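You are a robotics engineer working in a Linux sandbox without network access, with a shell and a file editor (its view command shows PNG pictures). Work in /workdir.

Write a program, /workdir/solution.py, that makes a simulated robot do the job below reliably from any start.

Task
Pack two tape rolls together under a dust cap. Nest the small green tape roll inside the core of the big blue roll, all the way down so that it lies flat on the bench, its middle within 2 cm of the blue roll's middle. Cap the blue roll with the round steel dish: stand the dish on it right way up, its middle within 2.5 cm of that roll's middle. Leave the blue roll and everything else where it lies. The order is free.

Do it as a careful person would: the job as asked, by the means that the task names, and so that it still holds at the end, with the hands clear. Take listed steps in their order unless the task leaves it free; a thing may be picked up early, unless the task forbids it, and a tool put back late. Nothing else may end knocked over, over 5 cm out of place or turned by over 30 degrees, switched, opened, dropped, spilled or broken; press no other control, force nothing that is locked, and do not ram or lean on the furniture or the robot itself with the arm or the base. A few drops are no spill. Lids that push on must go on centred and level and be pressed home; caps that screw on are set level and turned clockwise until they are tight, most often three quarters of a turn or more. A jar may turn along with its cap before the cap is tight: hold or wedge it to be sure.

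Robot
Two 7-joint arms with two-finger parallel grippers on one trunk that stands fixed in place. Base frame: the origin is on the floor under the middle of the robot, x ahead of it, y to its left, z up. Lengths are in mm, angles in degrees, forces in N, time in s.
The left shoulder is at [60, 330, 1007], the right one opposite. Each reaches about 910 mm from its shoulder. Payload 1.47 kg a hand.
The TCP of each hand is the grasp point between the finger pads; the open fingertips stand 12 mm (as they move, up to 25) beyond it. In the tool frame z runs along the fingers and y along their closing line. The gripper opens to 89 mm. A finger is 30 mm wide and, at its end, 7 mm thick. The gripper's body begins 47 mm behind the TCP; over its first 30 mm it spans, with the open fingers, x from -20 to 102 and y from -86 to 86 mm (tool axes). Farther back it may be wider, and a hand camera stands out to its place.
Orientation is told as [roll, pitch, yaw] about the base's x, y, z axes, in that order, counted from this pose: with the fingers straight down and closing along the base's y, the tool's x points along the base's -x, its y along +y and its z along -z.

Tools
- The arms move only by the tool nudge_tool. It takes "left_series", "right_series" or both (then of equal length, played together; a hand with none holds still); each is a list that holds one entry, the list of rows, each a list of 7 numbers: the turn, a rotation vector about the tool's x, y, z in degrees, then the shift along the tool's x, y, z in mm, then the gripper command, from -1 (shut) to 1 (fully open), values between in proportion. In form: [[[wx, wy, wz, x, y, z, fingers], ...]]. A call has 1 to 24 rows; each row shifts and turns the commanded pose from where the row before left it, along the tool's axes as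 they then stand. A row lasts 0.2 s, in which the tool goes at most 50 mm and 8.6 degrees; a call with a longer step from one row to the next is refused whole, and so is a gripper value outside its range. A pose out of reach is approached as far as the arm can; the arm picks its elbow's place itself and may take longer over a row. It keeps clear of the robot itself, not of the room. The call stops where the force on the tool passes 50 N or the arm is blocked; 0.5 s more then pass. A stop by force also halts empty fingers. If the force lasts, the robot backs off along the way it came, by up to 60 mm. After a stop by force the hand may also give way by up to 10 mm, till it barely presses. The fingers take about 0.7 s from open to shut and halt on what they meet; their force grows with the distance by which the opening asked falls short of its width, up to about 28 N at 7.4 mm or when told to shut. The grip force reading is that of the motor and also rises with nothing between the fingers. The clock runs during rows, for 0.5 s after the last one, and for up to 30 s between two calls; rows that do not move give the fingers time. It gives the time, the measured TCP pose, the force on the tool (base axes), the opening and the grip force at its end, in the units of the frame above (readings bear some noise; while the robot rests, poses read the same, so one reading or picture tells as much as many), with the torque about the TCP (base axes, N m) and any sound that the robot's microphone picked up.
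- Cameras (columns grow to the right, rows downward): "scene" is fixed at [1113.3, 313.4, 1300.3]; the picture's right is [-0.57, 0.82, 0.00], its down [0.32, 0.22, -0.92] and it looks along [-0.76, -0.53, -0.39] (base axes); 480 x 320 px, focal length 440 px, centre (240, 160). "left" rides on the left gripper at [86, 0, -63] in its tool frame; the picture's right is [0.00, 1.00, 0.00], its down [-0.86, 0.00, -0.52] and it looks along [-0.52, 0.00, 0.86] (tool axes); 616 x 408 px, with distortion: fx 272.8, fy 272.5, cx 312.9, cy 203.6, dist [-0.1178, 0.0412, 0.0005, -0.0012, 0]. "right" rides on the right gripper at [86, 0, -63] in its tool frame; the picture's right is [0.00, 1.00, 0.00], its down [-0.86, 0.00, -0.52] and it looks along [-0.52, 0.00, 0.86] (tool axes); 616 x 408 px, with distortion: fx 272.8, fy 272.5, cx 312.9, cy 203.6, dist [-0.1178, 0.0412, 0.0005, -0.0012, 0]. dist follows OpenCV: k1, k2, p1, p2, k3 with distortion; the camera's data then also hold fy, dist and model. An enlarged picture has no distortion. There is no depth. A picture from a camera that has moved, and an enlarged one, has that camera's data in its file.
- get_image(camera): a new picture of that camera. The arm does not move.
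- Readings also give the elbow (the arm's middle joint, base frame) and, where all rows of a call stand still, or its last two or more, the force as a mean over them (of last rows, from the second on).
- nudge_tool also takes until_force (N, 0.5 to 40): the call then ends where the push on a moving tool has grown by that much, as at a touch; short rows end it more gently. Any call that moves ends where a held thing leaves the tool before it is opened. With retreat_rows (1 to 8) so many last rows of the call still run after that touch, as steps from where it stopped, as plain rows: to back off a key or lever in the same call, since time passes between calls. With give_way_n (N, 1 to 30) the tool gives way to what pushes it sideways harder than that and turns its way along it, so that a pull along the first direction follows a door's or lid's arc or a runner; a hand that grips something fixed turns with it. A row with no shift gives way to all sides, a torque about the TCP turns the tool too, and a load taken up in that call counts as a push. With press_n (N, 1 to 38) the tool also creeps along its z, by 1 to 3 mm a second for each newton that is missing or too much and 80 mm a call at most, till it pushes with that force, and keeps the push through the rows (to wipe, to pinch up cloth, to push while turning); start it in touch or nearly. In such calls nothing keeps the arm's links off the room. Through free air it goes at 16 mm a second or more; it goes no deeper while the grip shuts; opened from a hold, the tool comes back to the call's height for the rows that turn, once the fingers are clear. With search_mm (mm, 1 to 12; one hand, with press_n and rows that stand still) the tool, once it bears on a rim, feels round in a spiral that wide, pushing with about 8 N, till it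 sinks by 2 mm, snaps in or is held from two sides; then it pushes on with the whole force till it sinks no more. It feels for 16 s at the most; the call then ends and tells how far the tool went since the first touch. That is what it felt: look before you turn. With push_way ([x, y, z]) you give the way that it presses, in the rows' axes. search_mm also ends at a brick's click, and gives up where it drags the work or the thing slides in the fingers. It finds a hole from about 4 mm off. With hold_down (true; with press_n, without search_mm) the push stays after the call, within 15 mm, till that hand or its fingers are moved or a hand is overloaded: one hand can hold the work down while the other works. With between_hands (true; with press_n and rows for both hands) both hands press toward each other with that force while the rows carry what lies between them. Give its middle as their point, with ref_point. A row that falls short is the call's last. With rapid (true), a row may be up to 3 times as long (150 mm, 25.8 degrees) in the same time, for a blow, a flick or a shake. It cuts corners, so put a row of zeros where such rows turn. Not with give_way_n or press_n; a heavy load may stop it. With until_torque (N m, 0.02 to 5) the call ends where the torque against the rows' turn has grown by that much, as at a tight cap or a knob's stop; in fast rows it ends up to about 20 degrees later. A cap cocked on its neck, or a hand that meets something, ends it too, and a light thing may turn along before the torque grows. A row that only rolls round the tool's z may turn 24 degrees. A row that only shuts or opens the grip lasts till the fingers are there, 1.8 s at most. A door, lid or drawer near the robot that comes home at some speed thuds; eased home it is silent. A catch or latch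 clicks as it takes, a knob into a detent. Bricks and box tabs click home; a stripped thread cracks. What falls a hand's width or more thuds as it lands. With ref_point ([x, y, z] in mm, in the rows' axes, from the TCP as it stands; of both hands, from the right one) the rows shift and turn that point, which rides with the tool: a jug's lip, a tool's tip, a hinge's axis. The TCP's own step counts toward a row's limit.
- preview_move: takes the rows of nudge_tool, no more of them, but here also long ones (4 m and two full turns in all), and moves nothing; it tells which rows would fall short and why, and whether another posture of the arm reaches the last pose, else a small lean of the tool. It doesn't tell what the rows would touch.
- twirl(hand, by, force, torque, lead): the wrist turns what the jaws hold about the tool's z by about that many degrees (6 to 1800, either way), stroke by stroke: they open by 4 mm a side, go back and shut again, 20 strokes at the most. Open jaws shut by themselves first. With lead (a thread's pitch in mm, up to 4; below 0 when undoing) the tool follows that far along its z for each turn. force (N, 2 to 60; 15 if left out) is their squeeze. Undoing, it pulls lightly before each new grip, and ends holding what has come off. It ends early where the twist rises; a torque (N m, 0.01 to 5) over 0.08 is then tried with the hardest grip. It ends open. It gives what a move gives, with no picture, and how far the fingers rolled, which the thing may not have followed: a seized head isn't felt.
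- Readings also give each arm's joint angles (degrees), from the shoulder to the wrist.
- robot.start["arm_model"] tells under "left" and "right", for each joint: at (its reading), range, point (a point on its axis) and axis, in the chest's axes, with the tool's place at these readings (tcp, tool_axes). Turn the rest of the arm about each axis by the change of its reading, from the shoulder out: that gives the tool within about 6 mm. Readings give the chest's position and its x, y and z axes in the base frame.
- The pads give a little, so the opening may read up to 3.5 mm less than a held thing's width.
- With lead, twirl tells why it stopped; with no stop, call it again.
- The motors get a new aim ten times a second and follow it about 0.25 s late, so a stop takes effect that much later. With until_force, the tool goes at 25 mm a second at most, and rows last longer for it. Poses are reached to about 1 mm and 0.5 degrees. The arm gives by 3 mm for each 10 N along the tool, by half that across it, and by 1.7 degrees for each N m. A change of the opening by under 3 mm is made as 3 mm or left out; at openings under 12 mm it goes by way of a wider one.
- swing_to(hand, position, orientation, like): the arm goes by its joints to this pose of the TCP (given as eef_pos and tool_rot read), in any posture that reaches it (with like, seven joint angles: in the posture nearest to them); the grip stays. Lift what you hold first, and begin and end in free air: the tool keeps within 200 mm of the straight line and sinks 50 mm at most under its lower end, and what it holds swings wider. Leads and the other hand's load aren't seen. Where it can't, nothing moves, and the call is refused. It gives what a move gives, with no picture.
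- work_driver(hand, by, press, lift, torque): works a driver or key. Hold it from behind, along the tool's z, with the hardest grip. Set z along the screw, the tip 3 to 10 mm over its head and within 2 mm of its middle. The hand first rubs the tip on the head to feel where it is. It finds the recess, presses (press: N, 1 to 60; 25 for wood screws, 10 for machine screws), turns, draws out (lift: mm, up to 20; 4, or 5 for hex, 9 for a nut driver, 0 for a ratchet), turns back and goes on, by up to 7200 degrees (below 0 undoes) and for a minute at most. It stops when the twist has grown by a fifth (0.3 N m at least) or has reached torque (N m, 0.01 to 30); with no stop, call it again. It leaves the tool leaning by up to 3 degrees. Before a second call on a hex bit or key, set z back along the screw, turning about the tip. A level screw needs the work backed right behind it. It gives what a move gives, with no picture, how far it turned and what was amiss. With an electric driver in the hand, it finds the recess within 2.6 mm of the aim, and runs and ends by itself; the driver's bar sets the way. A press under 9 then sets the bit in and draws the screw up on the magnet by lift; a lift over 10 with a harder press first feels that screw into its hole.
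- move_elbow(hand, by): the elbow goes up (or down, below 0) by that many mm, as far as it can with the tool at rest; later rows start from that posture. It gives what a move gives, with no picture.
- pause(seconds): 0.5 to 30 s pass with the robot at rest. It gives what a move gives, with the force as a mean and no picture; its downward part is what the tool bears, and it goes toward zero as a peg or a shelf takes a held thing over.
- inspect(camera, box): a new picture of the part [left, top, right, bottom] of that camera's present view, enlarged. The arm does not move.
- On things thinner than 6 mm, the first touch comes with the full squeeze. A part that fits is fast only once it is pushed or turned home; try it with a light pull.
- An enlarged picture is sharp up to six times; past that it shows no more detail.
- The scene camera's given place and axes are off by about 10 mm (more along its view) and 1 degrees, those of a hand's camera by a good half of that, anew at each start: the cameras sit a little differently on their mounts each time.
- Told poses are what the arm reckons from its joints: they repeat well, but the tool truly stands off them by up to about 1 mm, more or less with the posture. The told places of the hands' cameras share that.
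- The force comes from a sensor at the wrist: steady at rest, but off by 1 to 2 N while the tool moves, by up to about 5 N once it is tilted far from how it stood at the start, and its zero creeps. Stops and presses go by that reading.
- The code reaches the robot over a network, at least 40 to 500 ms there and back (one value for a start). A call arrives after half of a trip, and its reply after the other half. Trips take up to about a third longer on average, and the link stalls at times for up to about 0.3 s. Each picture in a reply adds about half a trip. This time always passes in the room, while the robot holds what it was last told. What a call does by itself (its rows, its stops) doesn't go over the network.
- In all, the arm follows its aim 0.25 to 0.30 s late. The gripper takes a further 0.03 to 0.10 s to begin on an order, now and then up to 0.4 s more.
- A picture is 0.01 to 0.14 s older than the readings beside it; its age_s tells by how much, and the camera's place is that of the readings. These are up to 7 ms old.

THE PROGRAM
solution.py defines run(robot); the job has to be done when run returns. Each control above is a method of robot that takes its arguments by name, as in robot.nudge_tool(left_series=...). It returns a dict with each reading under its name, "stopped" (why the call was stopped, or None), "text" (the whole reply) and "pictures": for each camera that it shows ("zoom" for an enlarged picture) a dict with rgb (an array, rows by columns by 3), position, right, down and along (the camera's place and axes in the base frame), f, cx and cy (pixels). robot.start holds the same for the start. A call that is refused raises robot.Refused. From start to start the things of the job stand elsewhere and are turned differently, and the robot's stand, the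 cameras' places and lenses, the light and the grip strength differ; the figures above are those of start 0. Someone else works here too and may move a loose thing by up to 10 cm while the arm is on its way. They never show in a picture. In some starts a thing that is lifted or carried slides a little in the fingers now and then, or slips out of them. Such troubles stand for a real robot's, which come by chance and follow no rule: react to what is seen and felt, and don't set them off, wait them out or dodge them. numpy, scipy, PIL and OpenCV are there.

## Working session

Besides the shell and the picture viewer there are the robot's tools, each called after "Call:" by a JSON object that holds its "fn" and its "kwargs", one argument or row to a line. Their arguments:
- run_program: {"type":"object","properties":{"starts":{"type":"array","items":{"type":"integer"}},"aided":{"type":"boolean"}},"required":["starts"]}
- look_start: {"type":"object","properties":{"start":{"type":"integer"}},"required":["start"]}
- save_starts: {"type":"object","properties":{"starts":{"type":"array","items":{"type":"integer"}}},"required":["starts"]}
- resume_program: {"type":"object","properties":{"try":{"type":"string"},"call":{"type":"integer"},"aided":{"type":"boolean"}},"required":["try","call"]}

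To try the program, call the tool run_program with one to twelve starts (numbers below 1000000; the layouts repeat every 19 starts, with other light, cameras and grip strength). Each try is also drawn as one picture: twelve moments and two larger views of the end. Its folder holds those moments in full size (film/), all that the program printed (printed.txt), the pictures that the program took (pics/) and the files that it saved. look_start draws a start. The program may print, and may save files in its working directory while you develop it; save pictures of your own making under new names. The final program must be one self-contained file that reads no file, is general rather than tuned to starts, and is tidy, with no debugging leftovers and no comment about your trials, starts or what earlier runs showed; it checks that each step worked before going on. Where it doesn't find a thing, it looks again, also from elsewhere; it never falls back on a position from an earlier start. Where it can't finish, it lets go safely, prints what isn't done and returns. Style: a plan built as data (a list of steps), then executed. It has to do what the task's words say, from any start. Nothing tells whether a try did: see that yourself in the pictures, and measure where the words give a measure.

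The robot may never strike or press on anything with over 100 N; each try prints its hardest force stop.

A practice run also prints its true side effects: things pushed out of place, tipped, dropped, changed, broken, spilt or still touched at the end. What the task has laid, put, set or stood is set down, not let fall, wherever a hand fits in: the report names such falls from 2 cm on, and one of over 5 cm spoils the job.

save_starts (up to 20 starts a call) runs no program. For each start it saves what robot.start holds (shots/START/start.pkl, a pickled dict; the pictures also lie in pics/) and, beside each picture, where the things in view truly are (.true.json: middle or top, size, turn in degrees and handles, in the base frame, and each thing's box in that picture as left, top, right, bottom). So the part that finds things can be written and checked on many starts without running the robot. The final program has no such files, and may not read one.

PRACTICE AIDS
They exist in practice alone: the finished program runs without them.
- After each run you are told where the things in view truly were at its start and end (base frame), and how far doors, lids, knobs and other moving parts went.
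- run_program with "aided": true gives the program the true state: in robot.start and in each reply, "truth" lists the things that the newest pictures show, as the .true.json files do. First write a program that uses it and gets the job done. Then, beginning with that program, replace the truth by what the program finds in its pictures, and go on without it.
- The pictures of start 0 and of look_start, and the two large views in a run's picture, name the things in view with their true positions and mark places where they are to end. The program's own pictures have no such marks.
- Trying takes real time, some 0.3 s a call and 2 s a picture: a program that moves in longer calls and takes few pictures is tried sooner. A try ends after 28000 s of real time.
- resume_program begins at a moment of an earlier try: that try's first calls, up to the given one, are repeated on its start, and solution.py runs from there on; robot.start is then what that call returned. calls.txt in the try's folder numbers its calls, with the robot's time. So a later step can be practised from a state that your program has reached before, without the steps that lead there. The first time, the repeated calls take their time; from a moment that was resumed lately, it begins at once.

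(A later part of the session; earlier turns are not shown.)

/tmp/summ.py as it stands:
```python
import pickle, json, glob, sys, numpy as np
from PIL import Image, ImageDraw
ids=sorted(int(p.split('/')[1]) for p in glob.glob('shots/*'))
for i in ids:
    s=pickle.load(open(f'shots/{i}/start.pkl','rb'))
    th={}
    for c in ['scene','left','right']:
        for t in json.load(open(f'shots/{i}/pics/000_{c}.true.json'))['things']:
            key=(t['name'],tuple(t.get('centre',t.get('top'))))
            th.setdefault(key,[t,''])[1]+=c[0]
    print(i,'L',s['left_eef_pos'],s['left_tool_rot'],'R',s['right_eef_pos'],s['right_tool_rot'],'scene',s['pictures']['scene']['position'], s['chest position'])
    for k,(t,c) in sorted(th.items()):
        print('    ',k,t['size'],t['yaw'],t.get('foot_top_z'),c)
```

View /tmp/m0.png

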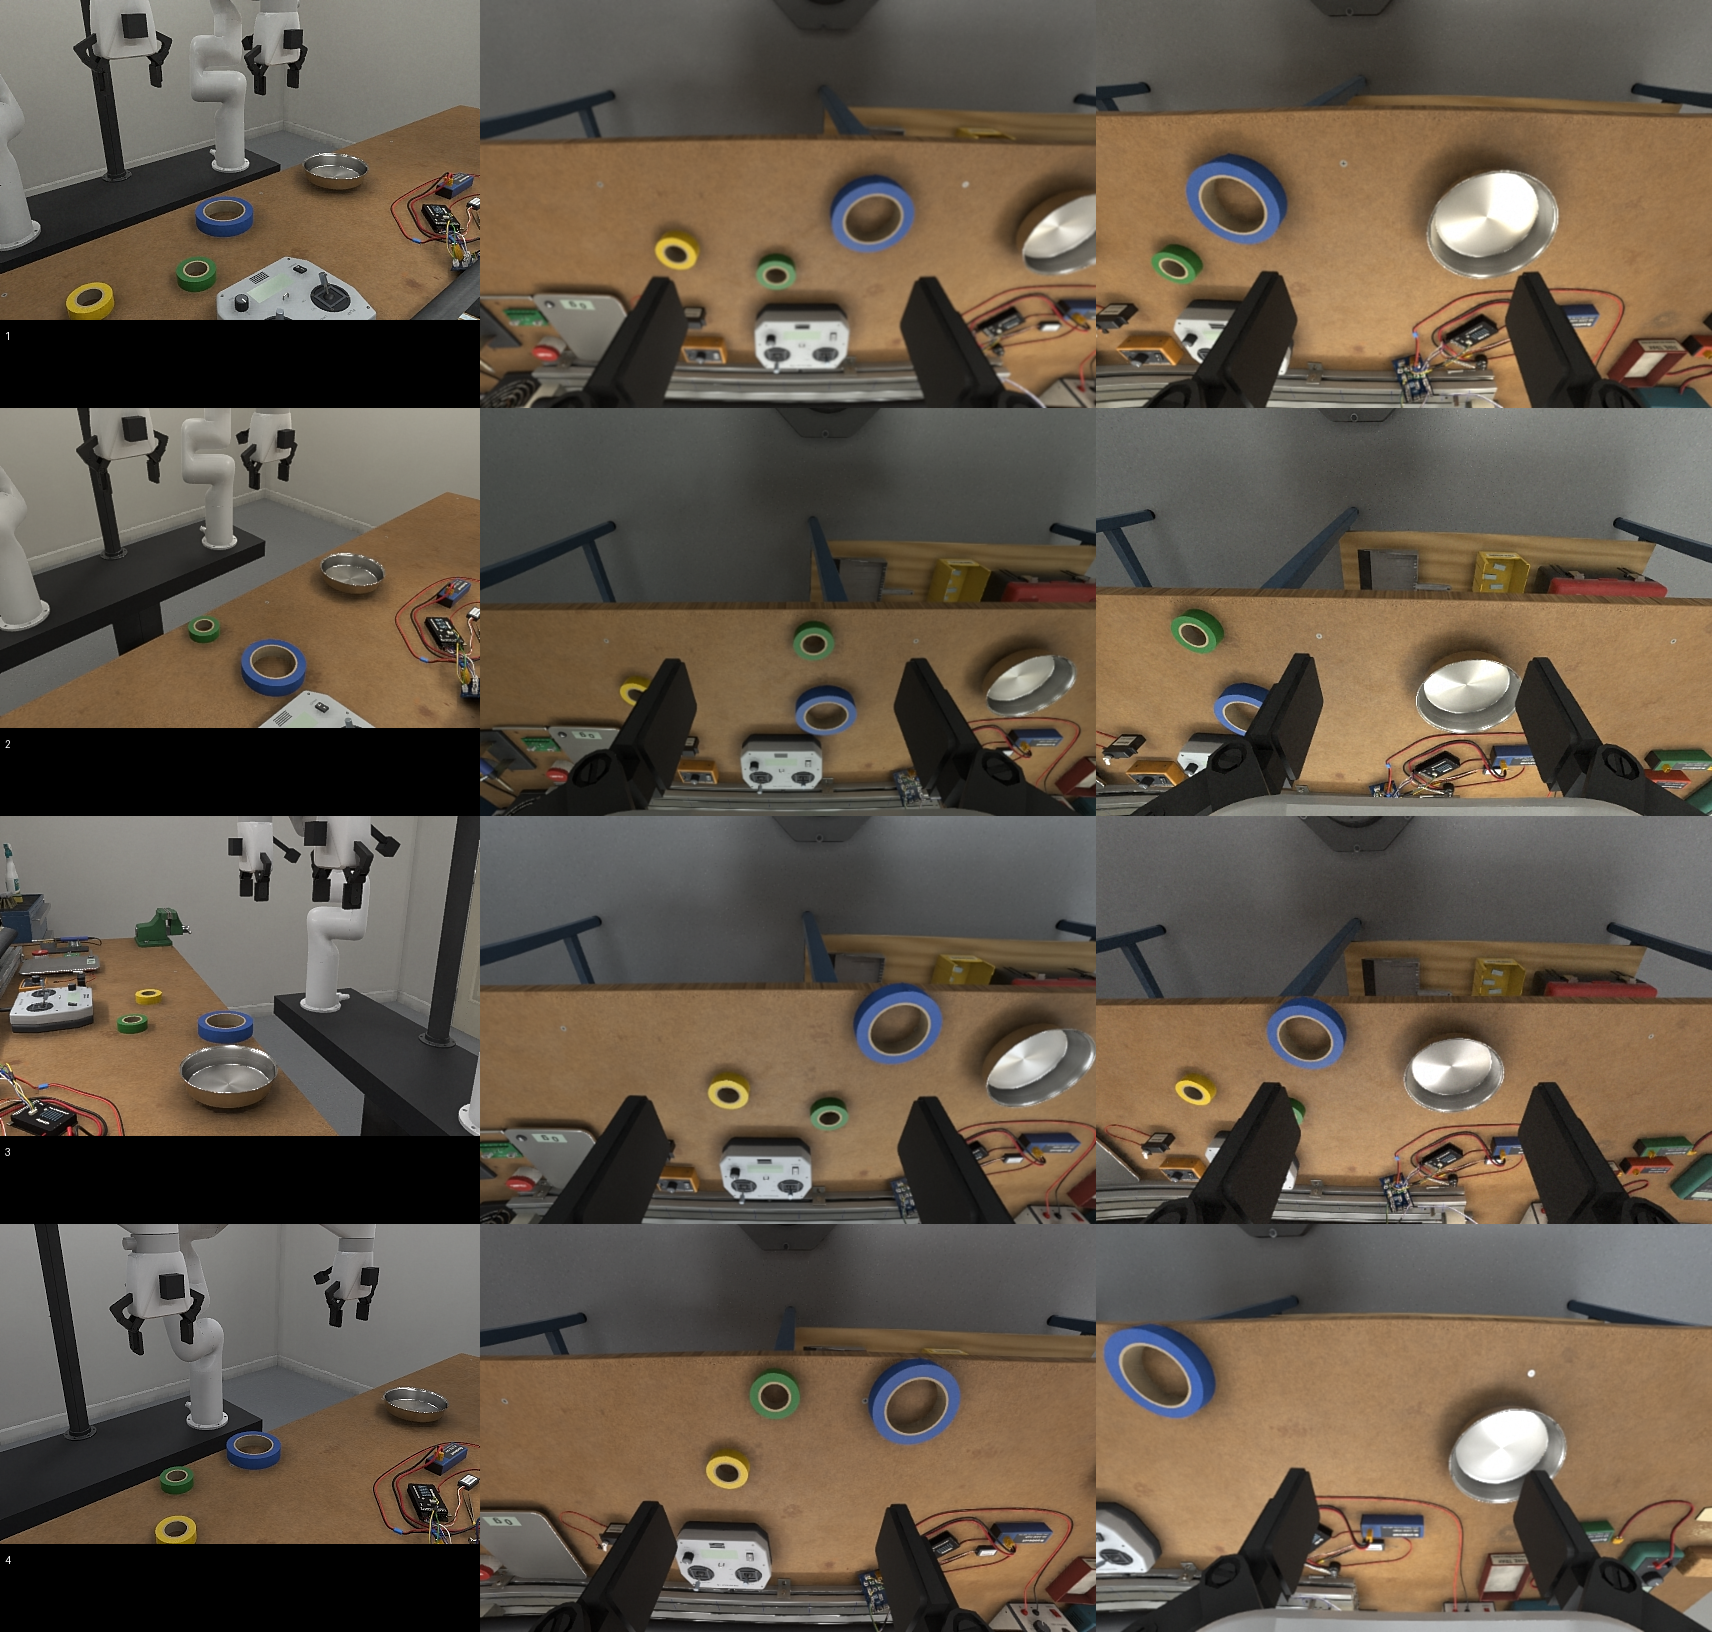

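View /tmp/m1.png

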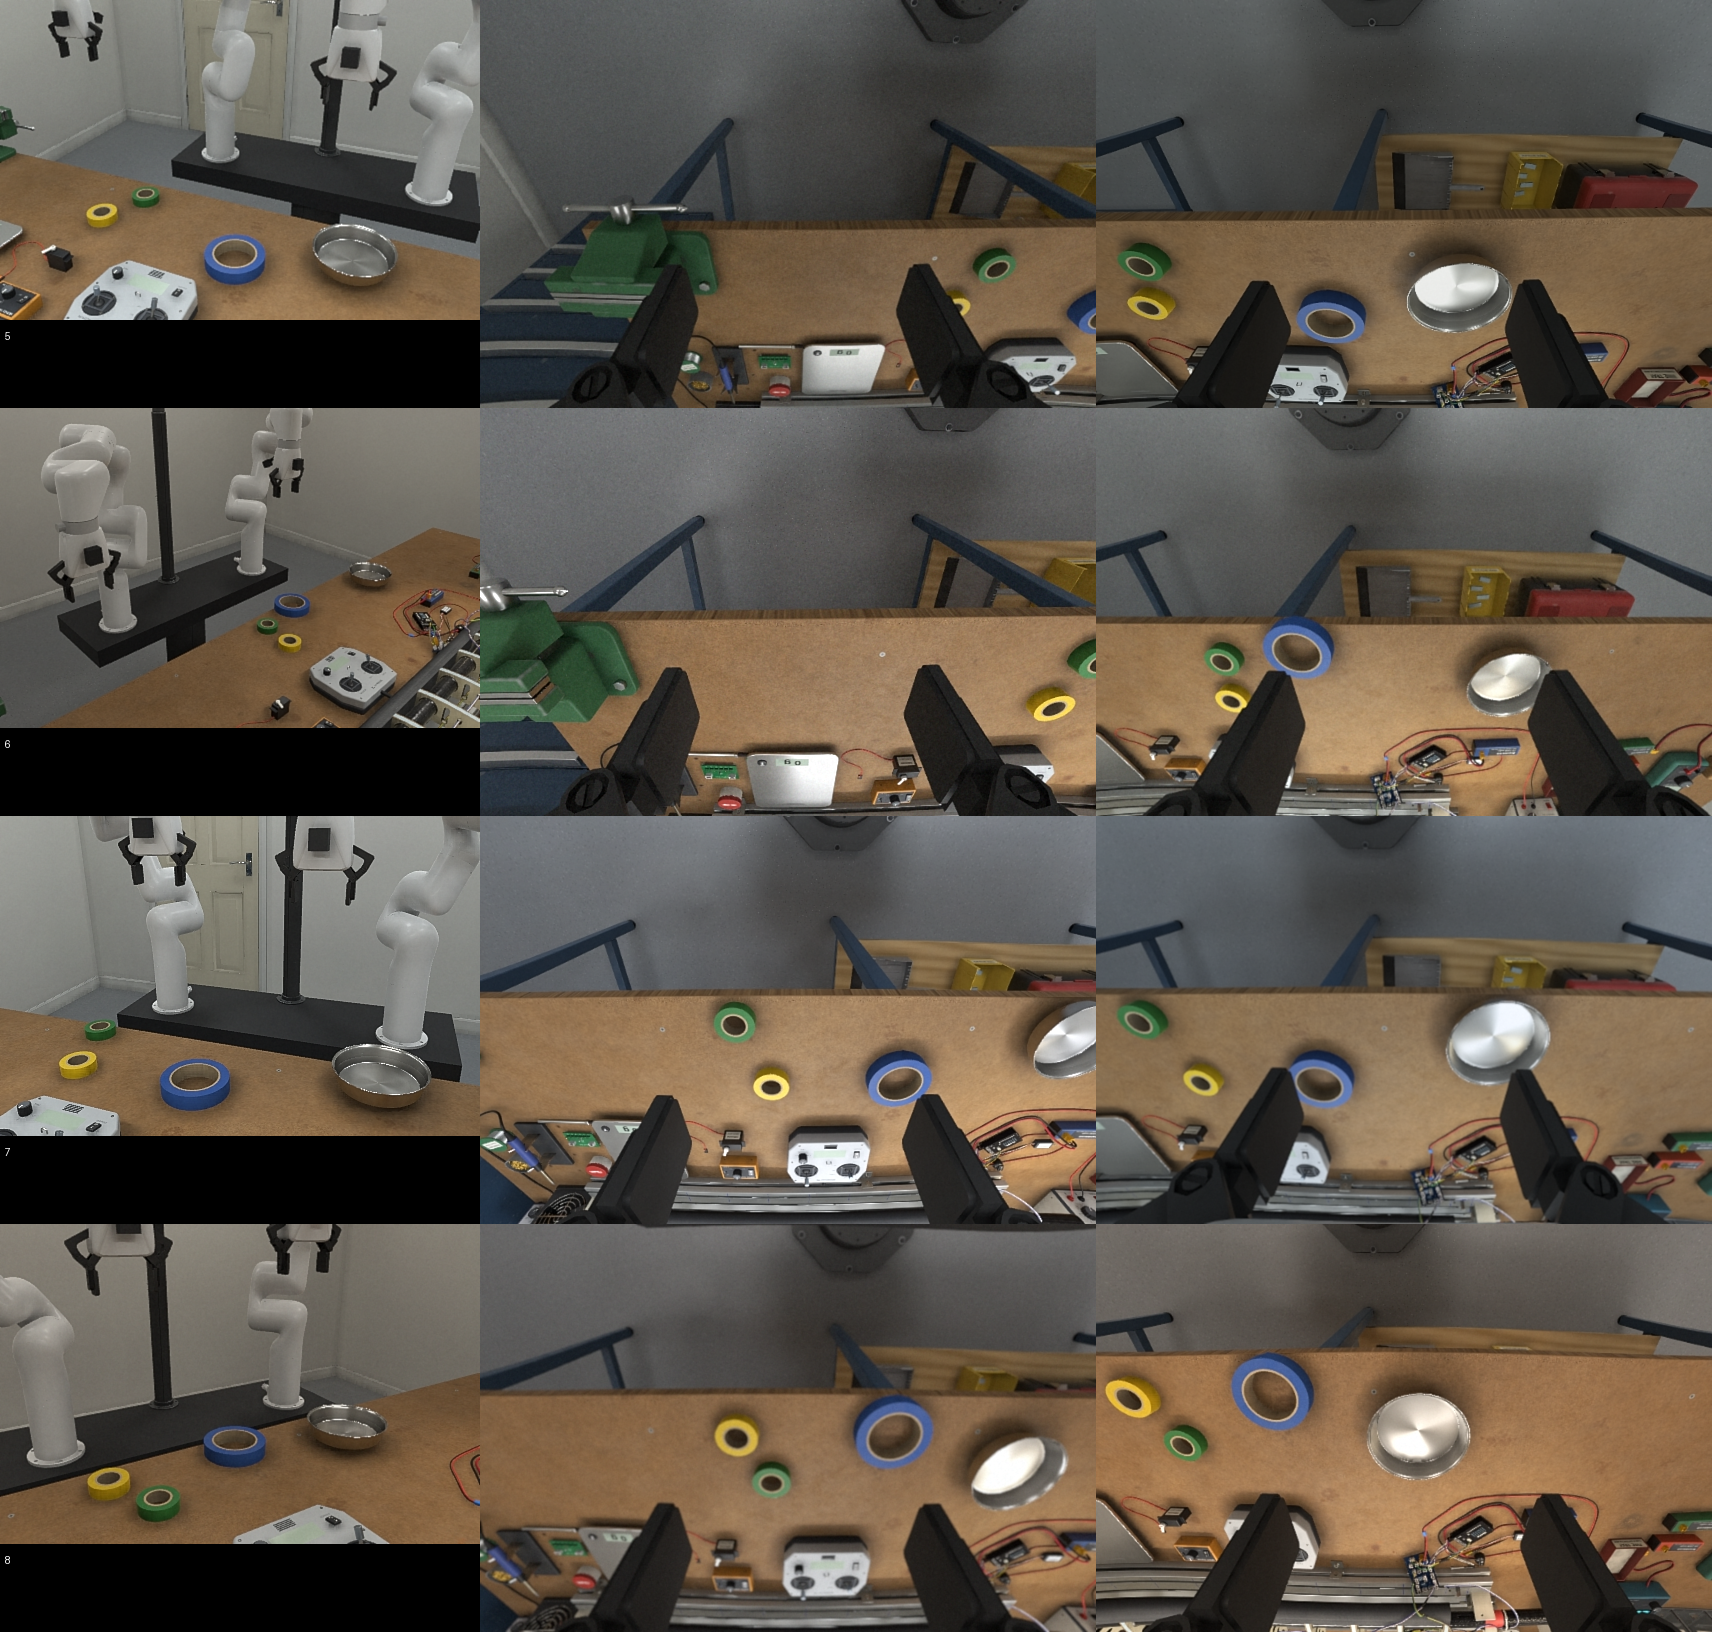

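```bash
cd /workdir; sed -i "s/t\['size'\],t\['yaw'\]/t.get('size'),t.get('yaw')/" /tmp/summ.py; python3 /tmp/summ.py; cat shots/1/pics/000_scene.true.json
```

```text
0 L [386.4, 64.4, 1181.0] [0.0, 0.0, 0.0] R [336.4, -317.8, 1151.7] [0.1, -0.1, 0.1] scene [1113.3  313.4 1300.3] [-0.2, -0.1, 1006.9]
     ('bench front', (620.0, 175.0, 860.0)) [1800.0, 230.0] -90.0 None slr
     ('insulating tape', (522.0, -286.0, 869.0)) [62.0, 62.0, 19.0] 16.0 [860.0, 879.0] slr
     ('insulating tape', (660.0, -398.0, 869.0)) [62.0, 62.0, 19.0] -90.0 [860.0, 879.0] slr
     ('masking tape', (661.0, -270.0, 872.0)) [112.0, 112.0, 25.0] -90.0 [860.0, 885.0] slr
     ('parts dish', (630.0, 59.0, 881.0)) [150.0, 146.0, 42.0] -1.0 [860.0, 902.0] slr
1 L [419.4, 195.7, 1086.5] [0.1, 0.1, 0.0] R [373.6, -115.6, 1127.9] [0.0, 0.0, 0.1] scene [1046.2 -400.5 1272.9] [0.0, 0.0, 1007.1]
     ('aileron trim knob', (732.0, -155.0, 910.0)) None None None slr
     ('battery plug', (716.0, 426.0, 894.0)) [8.0, 16.0, 16.0] -90.0 [886.0, 903.0] slr
     ('bench front', (520.0, 225.0, 860.0)) [1800.0, 230.0] -90.0 None slr
     ('black battery lead', (748.0, 316.0, 871.0)) None None None slr
     ('black heat-shrink', (803.0, 250.0, 904.0)) [27.0, 15.0, 14.0] -90.0 [897.0, 911.0] slr
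     ('blue tape wrap', (769.0, 211.0, 863.0)) [14.0, 7.0, 5.0] -166.0 [860.0, 865.0] slr
     ('flight controller', (763.0, 312.0, 869.0)) [52.0, 19.0, 83.0] 46.0 [860.0, 879.0] slr
     ('insulating tape', (560.0, -294.0, 869.0)) [62.0, 62.0, 19.0] -90.0 [860.0, 879.0] slr
     ('insulating tape', (603.0, -143.0, 869.0)) [62.0, 62.0, 19.0] -132.0 [860.0, 879.0] slr
     ('masking tape', (493.0, -8.0, 872.0)) [112.0, 112.0, 25.0] -90.0 [860.0, 885.0] slr
     ('parts dish', (515.0, 295.0, 881.0)) [150.0, 146.0, 42.0] 10.0 [860.0, 902.0] slr
     ('receiver plug', (779.0, 266.0, 868.0)) [2.0, 8.0, 14.0] 46.0 [864.0, 872.0] slr
     ('red battery lead', (751.0, 323.0, 871.0)) None None None slr
     ('teal data tail', (785.0, 284.0, 893.0)) None None None slr
     ('transmitter switch', (729.0, -45.0, 905.0)) None None None slr
     ('yellow data tail', (785.0, 286.0, 895.0)) None None None slr
2 L [416.1, 203.4, 1083.6] [0.0, 0.0, 0.0] R [371.2, -124.0, 1136.4] [0.0, 0.0, 0.0] scene [1020.2 -425.1 1353.7] [-0.1, -0.1, 1006.9]
     ('bench front', (620.0, 175.0, 860.0)) [1800.0, 230.0] -90.0 None slr
     ('insulating tape', (541.0, -94.0, 869.0)) [62.0, 62.0, 19.0] 88.0 [860.0, 879.0] slr
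     ('masking tape', (704.0, -65.0, 872.0)) [112.0, 112.0, 25.0] -90.0 [860.0, 885.0] slr
     ('parts dish', (625.0, 284.0, 881.0)) [150.0, 146.0, 42.0] -44.0 [860.0, 902.0] slr
3 L [342.4, 189.5, 1144.2] [0.0, 0.0, 0.0] R [377.0, -103.8, 1124.0] [0.1, 0.0, 0.0] scene [ 725.4  820.  1229.7] [0.1, -0.0, 1007.0]
     ('bench front', (570.0, 175.0, 860.0)) [1800.0, 230.0] -90.0 None slr
     ('insulating tape', (610.0, -200.0, 869.0)) [62.0, 62.0, 19.0] -90.0 [860.0, 879.0] slr
     ('insulating tape', (664.0, -39.0, 869.0)) [62.0, 62.0, 19.0] -6.0 [860.0, 879.0] slr
     ('masking tape', (486.0, 38.0, 872.0)) [112.0, 112.0, 25.0] -90.0 [860.0, 885.0] slr
     ('parts dish', (547.0, 256.0, 881.0)) [150.0, 146.0, 42.0] 11.0 [860.0, 902.0] slr
4 L [425.5, 494.4, 1099.5] [0.0, -0.2, 0.5] R [391.1, 23.7, 1123.6] [0.0, 0.0, -0.2] scene [1038.5 -305.8 1331.5] [0.0, -0.1, 1006.9]
     ('aileron trim knob', (732.0, -155.0, 910.0)) None None None slr
     ('battery plug', (716.0, 426.0, 894.0)) [8.0, 16.0, 16.0] -90.0 [886.0, 903.0] slr
     ('bench front', (520.0, 225.0, 860.0)) [1800.0, 230.0] -90.0 None slr
     ('black battery lead', (748.0, 316.0, 871.0)) None None None slr
     ('controller power lead', (794.0, 429.0, 863.0)) None None None slr
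     ('flap lever', (779.0, -54.0, 922.0)) None None None slr
     ('flight battery', (716.0, 462.0, 876.0)) [104.0, 34.0, 32.0] -90.0 [860.0, 892.0] slr
     ('insulating tape', (437.0, 7.0, 869.0)) [62.0, 62.0, 19.0] -72.0 [860.0, 879.0] slr
     ('insulating tape', (560.0, -68.0, 869.0)) [62.0, 62.0, 19.0] -90.0 [860.0, 879.0] slr
     ('long black supply lead', (754.0, 470.0, 863.0)) None None None slr
     ('long red supply lead', (756.0, 465.0, 863.0)) None None None slr
     ('masking tape', (447.0, 185.0, 872.0)) [112.0, 112.0, 25.0] -90.0 [860.0, 885.0] slr
     ('parts dish', (553.0, 615.0, 881.0)) [150.0, 146.0, 42.0] -16.0 [860.0, 902.0] slr
     ('radio receiver', (780.0, 439.0, 865.0)) [69.0, 25.0, 11.0] -90.0 [860.0, 871.0] slr
     ('red battery lead', (751.0, 323.0, 871.0)) None None None slr
     ('transmitter switch', (729.0, -45.0, 905.0)) None None None slr
5 L [373.3, 116.9, 1097.5] [0.1, 0.0, -0.2] R [340.6, -615.6, 1116.0] [0.0, -0.1, 0.0] scene [1269.8  245.3 1398.6] [0.3, -0.1, 1007.0]
     ('bench front', (620.0, 225.0, 860.0)) [1800.0, 230.0] -90.0 None slr
     ('insulating tape', (561.0, -284.0, 869.0)) [62.0, 62.0, 19.0] -113.0 [860.0, 879.0] slr
     ('masking tape', (682.0, -10.0, 872.0)) [112.0, 112.0, 25.0] -90.0 [860.0, 885.0] slr
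     ('parts dish', (604.0, 192.0, 881.0)) [150.0, 146.0, 42.0] -103.0 [860.0, 902.0] slr
     ('vice jaw', (499.0, -830.0, 930.0)) None None None slr
     ('vice screw bar', (425.0, -830.0, 906.0)) None None None slr
6 L [327.9, 214.5, 1168.6] [-0.2, 0.1, 0.1] R [390.4, -556.1, 1082.2] [0.0, 0.0, 0.0] scene [1284.6 -945.7 1563.4] [0.2, 0.1, 1007.1]
     ('bench front', (620.0, 175.0, 860.0)) [1800.0, 230.0] -90.0 None slr
     ('insulating tape', (559.0, -114.0, 869.0)) [62.0, 62.0, 19.0] 25.0 [860.0, 879.0] slr
     ('masking tape', (531.0, 31.0, 872.0)) [112.0, 112.0, 25.0] -90.0 [860.0, 885.0] slr
     ('parts dish', (593.0, 388.0, 881.0)) [150.0, 146.0, 42.0] -70.0 [860.0, 902.0] slr
     ('vice jaw', (499.0, -880.0, 930.0)) None None None slr
     ('vice screw bar', (425.0, -880.0, 906.0)) None None None slr
7 L [356.5, 161.1, 1143.0] [0.1, 0.1, -0.1] R [350.6, -173.9, 1164.5] [-0.1, 0.0, 0.0] scene [1165.7  323.4 1275.9] [-0.2, 0.0, 1007.0]
     ('bench front', (570.0, 225.0, 860.0)) [1800.0, 230.0] -90.0 None slr
     ('insulating tape', (481.0, -263.0, 869.0)) [62.0, 62.0, 19.0] -115.0 [860.0, 879.0] slr
     ('insulating tape', (610.0, -213.0, 869.0)) [62.0, 62.0, 19.0] -90.0 [860.0, 879.0] slr
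     ('masking tape', (600.0, 12.0, 872.0)) [112.0, 112.0, 25.0] -90.0 [860.0, 885.0] slr
     ('parts dish', (505.0, 292.0, 881.0)) [150.0, 146.0, 42.0] -177.0 [860.0, 902.0] slr
8 L [371.1, 125.6, 1175.6] [0.0, 0.0, 0.0] R [327.7, -215.1, 1153.0] [0.0, 0.1, -0.1] scene [1050.5 -420.2 1240.7] [0.1, 0.1, 1007.0]
     ('bench front', (520.0, 175.0, 860.0)) [1800.0, 230.0] -90.0 None slr
     ('insulating tape', (452.0, -300.0, 869.0)) [62.0, 62.0, 19.0] -90.0 [860.0, 879.0] slr
     ('insulating tape', (538.0, -252.0, 869.0)) [62.0, 62.0, 19.0] 103.0 [860.0, 879.0] slr
     ('masking tape', (446.0, -71.0, 872.0)) [112.0, 112.0, 25.0] -90.0 [860.0, 885.0] slr
     ('parts dish', (509.0, 141.0, 881.0)) [150.0, 146.0, 42.0] -64.0 [860.0, 902.0] slr
9 L [427.6, 471.9, 1120.0] [0.0, -0.1, 0.0] R [343.1, -407.8, 1122.4] [0.0, 0.0, 0.0] scene [1219.6 -470.2 1339.3] [-0.0, -0.1, 1007.1]
     ('battery plug', (766.0, 426.0, 894.0)) [8.0, 16.0, 16.0] -90.0 [886.0, 903.0] slr
     ('bench front', (570.0, 225.0, 860.0)) [1800.0, 230.0] -90.0 None slr
     ('flight battery', (766.0, 462.0, 876.0)) [104.0, 34.0, 32.0] -90.0 [860.0, 892.0] slr
     ('insulating tape', (666.0, 177.0, 869.0)) [62.0, 62.0, 19.0] -11.0 [860.0, 879.0] slr
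     ('masking tape', (525.0, 291.0, 872.0)) [112.0, 112.0, 25.0] -90.0 [860.0, 885.0] slr
     ('parts dish', (625.0, 463.0, 881.0)) [150.0, 146.0, 42.0] -84.0 [860.0, 902.0] slr
10 L [374.6, 113.8, 1126.5] [0.0, 0.0, 0.0] R [421.1, -276.3, 1126.3] [0.0, 0.0, -0.1] scene [1013.8 -327.  1274.5] [0.0, 0.0, 1007.1]
     ('aileron stick', (792.0, -196.0, 925.0)) None None None slr
     ('aileron trim knob', (732.0, -205.0, 910.0)) None None None slr
     ('bench front', (520.0, 175.0, 860.0)) [1800.0, 230.0] -90.0 None slr
     ('black test servo', (715.0, -350.0, 879.0)) [54.0, 20.0, 38.0] -90.0 [860.0, 898.0] slr
     ('flap lever', (779.0, -104.0, 922.0)) None None None slr
     ('insulating tape', (560.0, -332.0, 869.0)) [62.0, 62.0, 19.0] -90.0 [860.0, 879.0] slr
     ('insulating tape', (561.0, -147.0, 869.0)) [62.0, 62.0, 19.0] -90.0 [860.0, 879.0] slr
     ('masking tape', (430.0, -104.0, 872.0)) [112.0, 112.0, 25.0] -90.0 [860.0, 885.0] slr
     ('parts dish', (536.0, 78.0, 881.0)) [150.0, 146.0, 42.0] 129.0 [860.0, 902.0] slr
     ('radio transmitter', (786.0, -150.0, 885.0)) [176.0, 192.0, 49.0] -90.0 [860.0, 909.0] slr
     ('servo horn', (719.0, -362.0, 901.0)) None None None slr
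     ('test servo lead', (714.0, -432.0, 861.0)) None None None slr
11 L [359.8, 154.7, 1116.3] [0.1, -0.1, -0.1] R [360.0, -154.9, 1097.3] [0.0, 0.0, -0.1] scene [1145.2 -237.1 1167.4] [0.1, 0.0, 1007.1]
     ('bench front', (570.0, 125.0, 860.0)) [1800.0, 230.0] -90.0 None slr
     ('insulating tape', (481.0, -154.0, 869.0)) [62.0, 62.0, 19.0] -17.0 [860.0, 879.0] slr
     ('insulating tape', (610.0, -278.0, 869.0)) [62.0, 62.0, 19.0] -90.0 [860.0, 879.0] slr
     ('masking tape', (651.0, 48.0, 872.0)) [112.0, 112.0, 25.0] -90.0 [860.0, 885.0] slr
     ('parts dish', (505.0, 75.0, 881.0)) [150.0, 146.0, 42.0] 93.0 [860.0, 902.0] slr
12 L [417.2, 200.0, 1122.1] [0.0, 0.0, -0.2] R [367.7, -134.0, 1154.0] [0.0, 0.0, 0.0] scene [1056.9 -265.  1224.7] [0.0, -0.1, 1006.9]
     ('battery plug', (716.0, 326.0, 894.0)) [8.0, 16.0, 16.0] -90.0 [886.0, 903.0] slr
     ('bench front', (520.0, 125.0, 860.0)) [1800.0, 230.0] -90.0 None slr
     ('black battery lead', (748.0, 216.0, 871.0)) None None None slr
     ('black heat-shrink', (803.0, 150.0, 904.0)) [27.0, 15.0, 14.0] -90.0 [897.0, 911.0] slr
     ('blue tape wrap', (769.0, 111.0, 863.0)) [14.0, 7.0, 5.0] -166.0 [860.0, 865.0] slr
     ('flight battery', (716.0, 362.0, 876.0)) [104.0, 34.0, 32.0] -90.0 [860.0, 892.0] slr
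     ('flight controller', (763.0, 212.0, 869.0)) [52.0, 19.0, 83.0] 46.0 [860.0, 879.0] slr
     ('insulating tape', (472.0, -135.0, 869.0)) [62.0, 62.0, 19.0] 98.0 [860.0, 879.0] slr
     ('insulating tape', (560.0, -164.0, 869.0)) [62.0, 62.0, 19.0] -90.0 [860.0, 879.0] slr
     ('masking tape', (434.0, -14.0, 872.0)) [112.0, 112.0, 25.0] -90.0 [860.0, 885.0] slr
     ('parts dish', (484.0, 383.0, 881.0)) [150.0, 146.0, 42.0] 25.0 [860.0, 902.0] slr
     ('receiver plug', (779.0, 166.0, 868.0)) [2.0, 8.0, 14.0] 46.0 [864.0, 872.0] slr
     ('red battery lead', (751.0, 223.0, 871.0)) None None None slr
     ('teal data tail', (785.0, 184.0, 893.0)) None None None slr
     ('transmitter switch', (729.0, -145.0, 905.0)) None None None slr
     ('yellow data tail', (785.0, 186.0, 895.0)) None None None slr
13 L [352.1, 170.3, 1132.0] [0.0, 0.0, -0.1] R [366.2, -136.2, 1125.7] [-0.1, 0.0, 0.1] scene [1101.7  620.  1296.7] [0.1, 0.1, 1007.0]
     ('bench front', (620.0, 175.0, 860.0)) [1800.0, 230.0] -90.0 None slr
     ('insulating tape', (572.0, -192.0, 869.0)) [62.0, 62.0, 19.0] -50.0 [860.0, 879.0] slr
     ('insulating tape', (660.0, -155.0, 869.0)) [62.0, 62.0, 19.0] -90.0 [860.0, 879.0] slr
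     ('masking tape', (559.0, -28.0, 872.0)) [112.0, 112.0, 25.0] -90.0 [860.0, 885.0] slr
     ('parts dish', (645.0, 335.0, 881.0)) [150.0, 146.0, 42.0] -38.0 [860.0, 902.0] slr
14 L [349.6, 175.9, 1185.9] [0.0, -0.1, -0.1] R [345.3, -610.9, 1082.3] [0.0, 0.0, 0.0] scene [ 962.3 -872.6 1378.3] [0.2, -0.1, 1006.9]
     ('bench front', (570.0, 175.0, 860.0)) [1800.0, 230.0] -90.0 None slr
     ('bench scale tare button', (739.0, -620.0, 879.0)) None None None slr
     ('insulating tape', (566.0, -300.0, 869.0)) [62.0, 62.0, 19.0] -90.0 [860.0, 879.0] slr
     ('insulating tape', (683.0, -353.0, 869.0)) [62.0, 62.0, 19.0] 154.0 [860.0, 879.0] slr
     ('masking tape', (504.0, -14.0, 872.0)) [112.0, 112.0, 25.0] -90.0 [860.0, 885.0] slr
     ('parts dish', (573.0, 319.0, 881.0)) [150.0, 146.0, 42.0] -137.0 [860.0, 902.0] slr
     ('vice jaw', (449.0, -880.0, 930.0)) None None None slr
     ('vice screw bar', (375.0, -880.0, 906.0)) None None None slr
15 L [385.0, 72.6, 1088.7] [0.1, -0.1, 0.0] R [418.0, -199.2, 1089.5] [0.0, -0.1, -0.1] scene [1151.6 -224.9 1301.9] [-0.1, 0.0, 1007.0]
     ('aileron trim knob', (782.0, -255.0, 910.0)) None None None slr
     ('bench front', (570.0, 125.0, 860.0)) [1800.0, 230.0] -90.0 None slr
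     ('flap lever', (829.0, -154.0, 922.0)) None None None slr
     ('insulating tape', (532.0, -217.0, 869.0)) [62.0, 62.0, 19.0] -138.0 [860.0, 879.0] slr
     ('insulating tape', (610.0, -306.0, 869.0)) [62.0, 62.0, 19.0] -90.0 [860.0, 879.0] slr
     ('masking tape', (646.0, -121.0, 872.0)) [112.0, 112.0, 25.0] -90.0 [860.0, 885.0] slr
     ('parts dish', (594.0, 157.0, 881.0)) [150.0, 146.0, 42.0] 16.0 [860.0, 902.0] slr
     ('transmitter switch', (779.0, -145.0, 905.0)) None None None slr
16 L [386.3, 67.2, 1111.7] [0.0, 0.0, 0.0] R [334.8, -203.1, 1115.3] [0.0, 0.1, -0.1] scene [1213.1 -242.2 1148.8] [-0.1, 0.0, 1007.0]
     ('bench front', (570.0, 175.0, 860.0)) [1800.0, 230.0] -90.0 None slr
     ('insulating tape', (482.0, -252.0, 869.0)) [62.0, 62.0, 19.0] -31.0 [860.0, 879.0] slr
     ('insulating tape', (610.0, -450.0, 869.0)) [62.0, 62.0, 19.0] -90.0 [860.0, 879.0] slr
     ('masking tape', (608.0, -202.0, 872.0)) [112.0, 112.0, 25.0] -90.0 [860.0, 885.0] slr
     ('parts dish', (536.0, 233.0, 881.0)) [150.0, 146.0, 42.0] -157.0 [860.0, 902.0] slr
17 L [372.5, 122.8, 1084.6] [-0.1, 0.1, 0.2] R [336.8, -619.2, 1104.9] [0.0, 0.0, 0.0] scene [ 759.1  766.7 1384.2] [0.0, 0.0, 1007.2]
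     ('bench front', (620.0, 175.0, 860.0)) [1800.0, 230.0] -90.0 None slr
     ('insulating tape', (574.0, -236.0, 869.0)) [62.0, 62.0, 19.0] 142.0 [860.0, 879.0] slr
     ('masking tape', (596.0, -104.0, 872.0)) [112.0, 112.0, 25.0] -90.0 [860.0, 885.0] slr
     ('parts dish', (674.0, 304.0, 881.0)) [150.0, 146.0, 42.0] -2.0 [860.0, 902.0] slr
     ('vice jaw', (499.0, -880.0, 930.0)) None None None slr
     ('vice screw bar', (425.0, -880.0, 906.0)) None None None slr
18 L [382.7, 83.1, 1179.2] [0.0, 0.0, 0.0] R [319.9, -635.0, 1092.5] [0.0, 0.0, 0.0] scene [ 636.   680.  1376.7] [-0.1, -0.1, 1007.0]
     ('bench front', (620.0, 175.0, 860.0)) [1800.0, 230.0] -90.0 None slr
     ('insulating tape', (593.0, -457.0, 869.0)) [62.0, 62.0, 19.0] -57.0 [860.0, 879.0] slr
     ('masking tape', (685.0, -5.0, 872.0)) [112.0, 112.0, 25.0] -90.0 [860.0, 885.0] slr
     ('parts dish', (649.0, 166.0, 881.0)) [150.0, 146.0, 42.0] 115.0 [860.0, 902.0] slr
     ('vice jaw', (499.0, -880.0, 930.0)) None None None slr
     ('vice screw bar', (425.0, -880.0, 906.0)) None None None slr
19 L [484.4, 73.8, 1133.3] [0.0, -0.1, 0.0] R [344.6, -308.4, 1143.4] [0.0, 0.1, 0.1] scene [ 1073.7 -1005.4  1395.7] [0.1, 0.0, 1007.0]
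     ('bench front', (620.0, 175.0, 860.0)) [1800.0, 230.0] -90.0 None slr
     ('insulating tape', (522.0, -286.0, 869.0)) [62.0, 62.0, 19.0] 16.0 [860.0, 879.0] slr
     ('insulating tape', (660.0, -398.0, 869.0)) [62.0, 62.0, 19.0] -90.0 [860.0, 879.0] slr
     ('masking tape', (661.0, -270.0, 872.0)) [112.0, 112.0, 25.0] -90.0 [860.0, 885.0] slr
     ('parts dish', (630.0, 59.0, 881.0)) [150.0, 146.0, 42.0] -1.0 [860.0, 902.0] slr
     ('transmitter switch', (829.0, -95.0, 905.0)) None None None slr
{"time_s": 0.0, "things": [{"name": "insulating tape", "centre": [603.0, -143.0, 869.0], "size": [62.0, 62.0, 19.0], "yaw": -132.0, "tilt": 0, "foot_top_z": [860.0, 879.0], "box": [176, 256, 217, 292]}, {"name": "bench front", "top": [520.0, 225.0, 860.0], "size": [1800.0, 230.0], "yaw": -90.0}, {"name": "parts dish", "centre": [515.0, 295.0, 881.0], "size": [150.0, 146.0, 42.0], "yaw": 10.0, "tilt": 0, "foot_top_z": [860.0, 902.0], "box": [302, 153, 369, 189]}, {"name": "masking tape", "centre": [493.0, -8.0, 872.0], "size": [112.0, 112.0, 25.0], "yaw": -90.0, "tilt": 0, "foot_top_z": [860.0, 885.0], "box": [195, 196, 253, 237]}, {"name": "insulating tape", "centre": [560.0, -294.0, 869.0], "size": [62.0, 62.0, 19.0], "yaw": -90.0, "tilt": 0, "foot_top_z": [860.0, 879.0], "box": [66, 282, 114, 320]}, {"name": "black battery lead", "centre": [748.0, 316.0, 871.0], "corners": [[849.0, 331.0, 874.0], [712.0, 426.0, 903.0], [682.0, 340.0, 862.0], [784.0, 242.0, 862.0]], "top_z": 915.0, "box": [407, 172, 480, 244]}, {"name": "red battery lead", "centre": [751.0, 323.0, 871.0], "corners": [[853.0, 334.0, 869.0], [720.0, 426.0, 903.0], [689.0, 342.0, 862.0], [780.0, 255.0, 862.0]], "top_z": 914.0, "box": [411, 173, 480, 242]}, {"name": "blue tape wrap", "centre": [769.0, 211.0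, 863.0], "size": [14.0, 7.0, 5.0], "yaw": -166.0, "tilt": 0, "foot_top_z": [860.0, 865.0], "box": [412, 238, 421, 244]}, {"name": "aileron trim knob", "centre": [732.0, -155.0, 910.0], "handles": [[732.0, -155.0, 911.0]], "moves": "turns", "axis": [0.0, 0.0, -1.0], "pivot": [732.0, -155.0, 902.0], "now": -0.0, "shut_open": [-90.0, 90.0], "box": [234, 294, 249, 312]}, {"name": "flight controller", "centre": [763.0, 312.0, 869.0], "size": [52.0, 19.0, 83.0], "yaw": 46.0, "tilt": 90, "foot_top_z": [860.0, 879.0], "box": [421, 204, 464, 234]}, {"name": "battery plug", "centre": [716.0, 426.0, 894.0], "size": [8.0, 16.0, 16.0], "yaw": -90.0, "tilt": 0, "foot_top_z": [886.0, 903.0]}, {"name": "yellow data tail", "centre": [785.0, 286.0, 895.0], "corners": [[798.0, 262.0, 906.0], [773.0, 304.0, 879.0], [773.0, 304.0, 879.0], [798.0, 262.0, 906.0]], "top_z": 906.0}, {"name": "teal data tail", "centre": [785.0, 284.0, 893.0], "corners": [[798.0, 259.0, 902.0], [771.0, 302.0, 879.0], [771.0, 302.0, 879.0], [798.0, 259.0, 902.0]], "top_z": 902.0}, {"name": "transmitter switch", "centre": [729.0, -45.0, 905.0], "handles": [[728.0, -45.0, 907.0]], "moves": "turns", "axis": [0.0, 1.0, 0.0], "pivot": [729.0, -45.0, 904.0], "now": -12.0, "shut_open": [-12.0, 12.0], "box": [293, 265, 307, 274]}, {"name": "receiver plug", "centre": [779.0, 266.0, 868.0], "size": [2.0, 8.0, 14.0], "yaw": 46.0, "tilt": 90, "foot_top_z": [864.0, 872.0]}, {"name": "black heat-shrink", "centre": [803.0, 250.0, 904.0], "size": [27.0, 15.0, 14.0], "yaw": -90.0, "tilt": 0, "foot_top_z": [897.0, 911.0]}]}
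```

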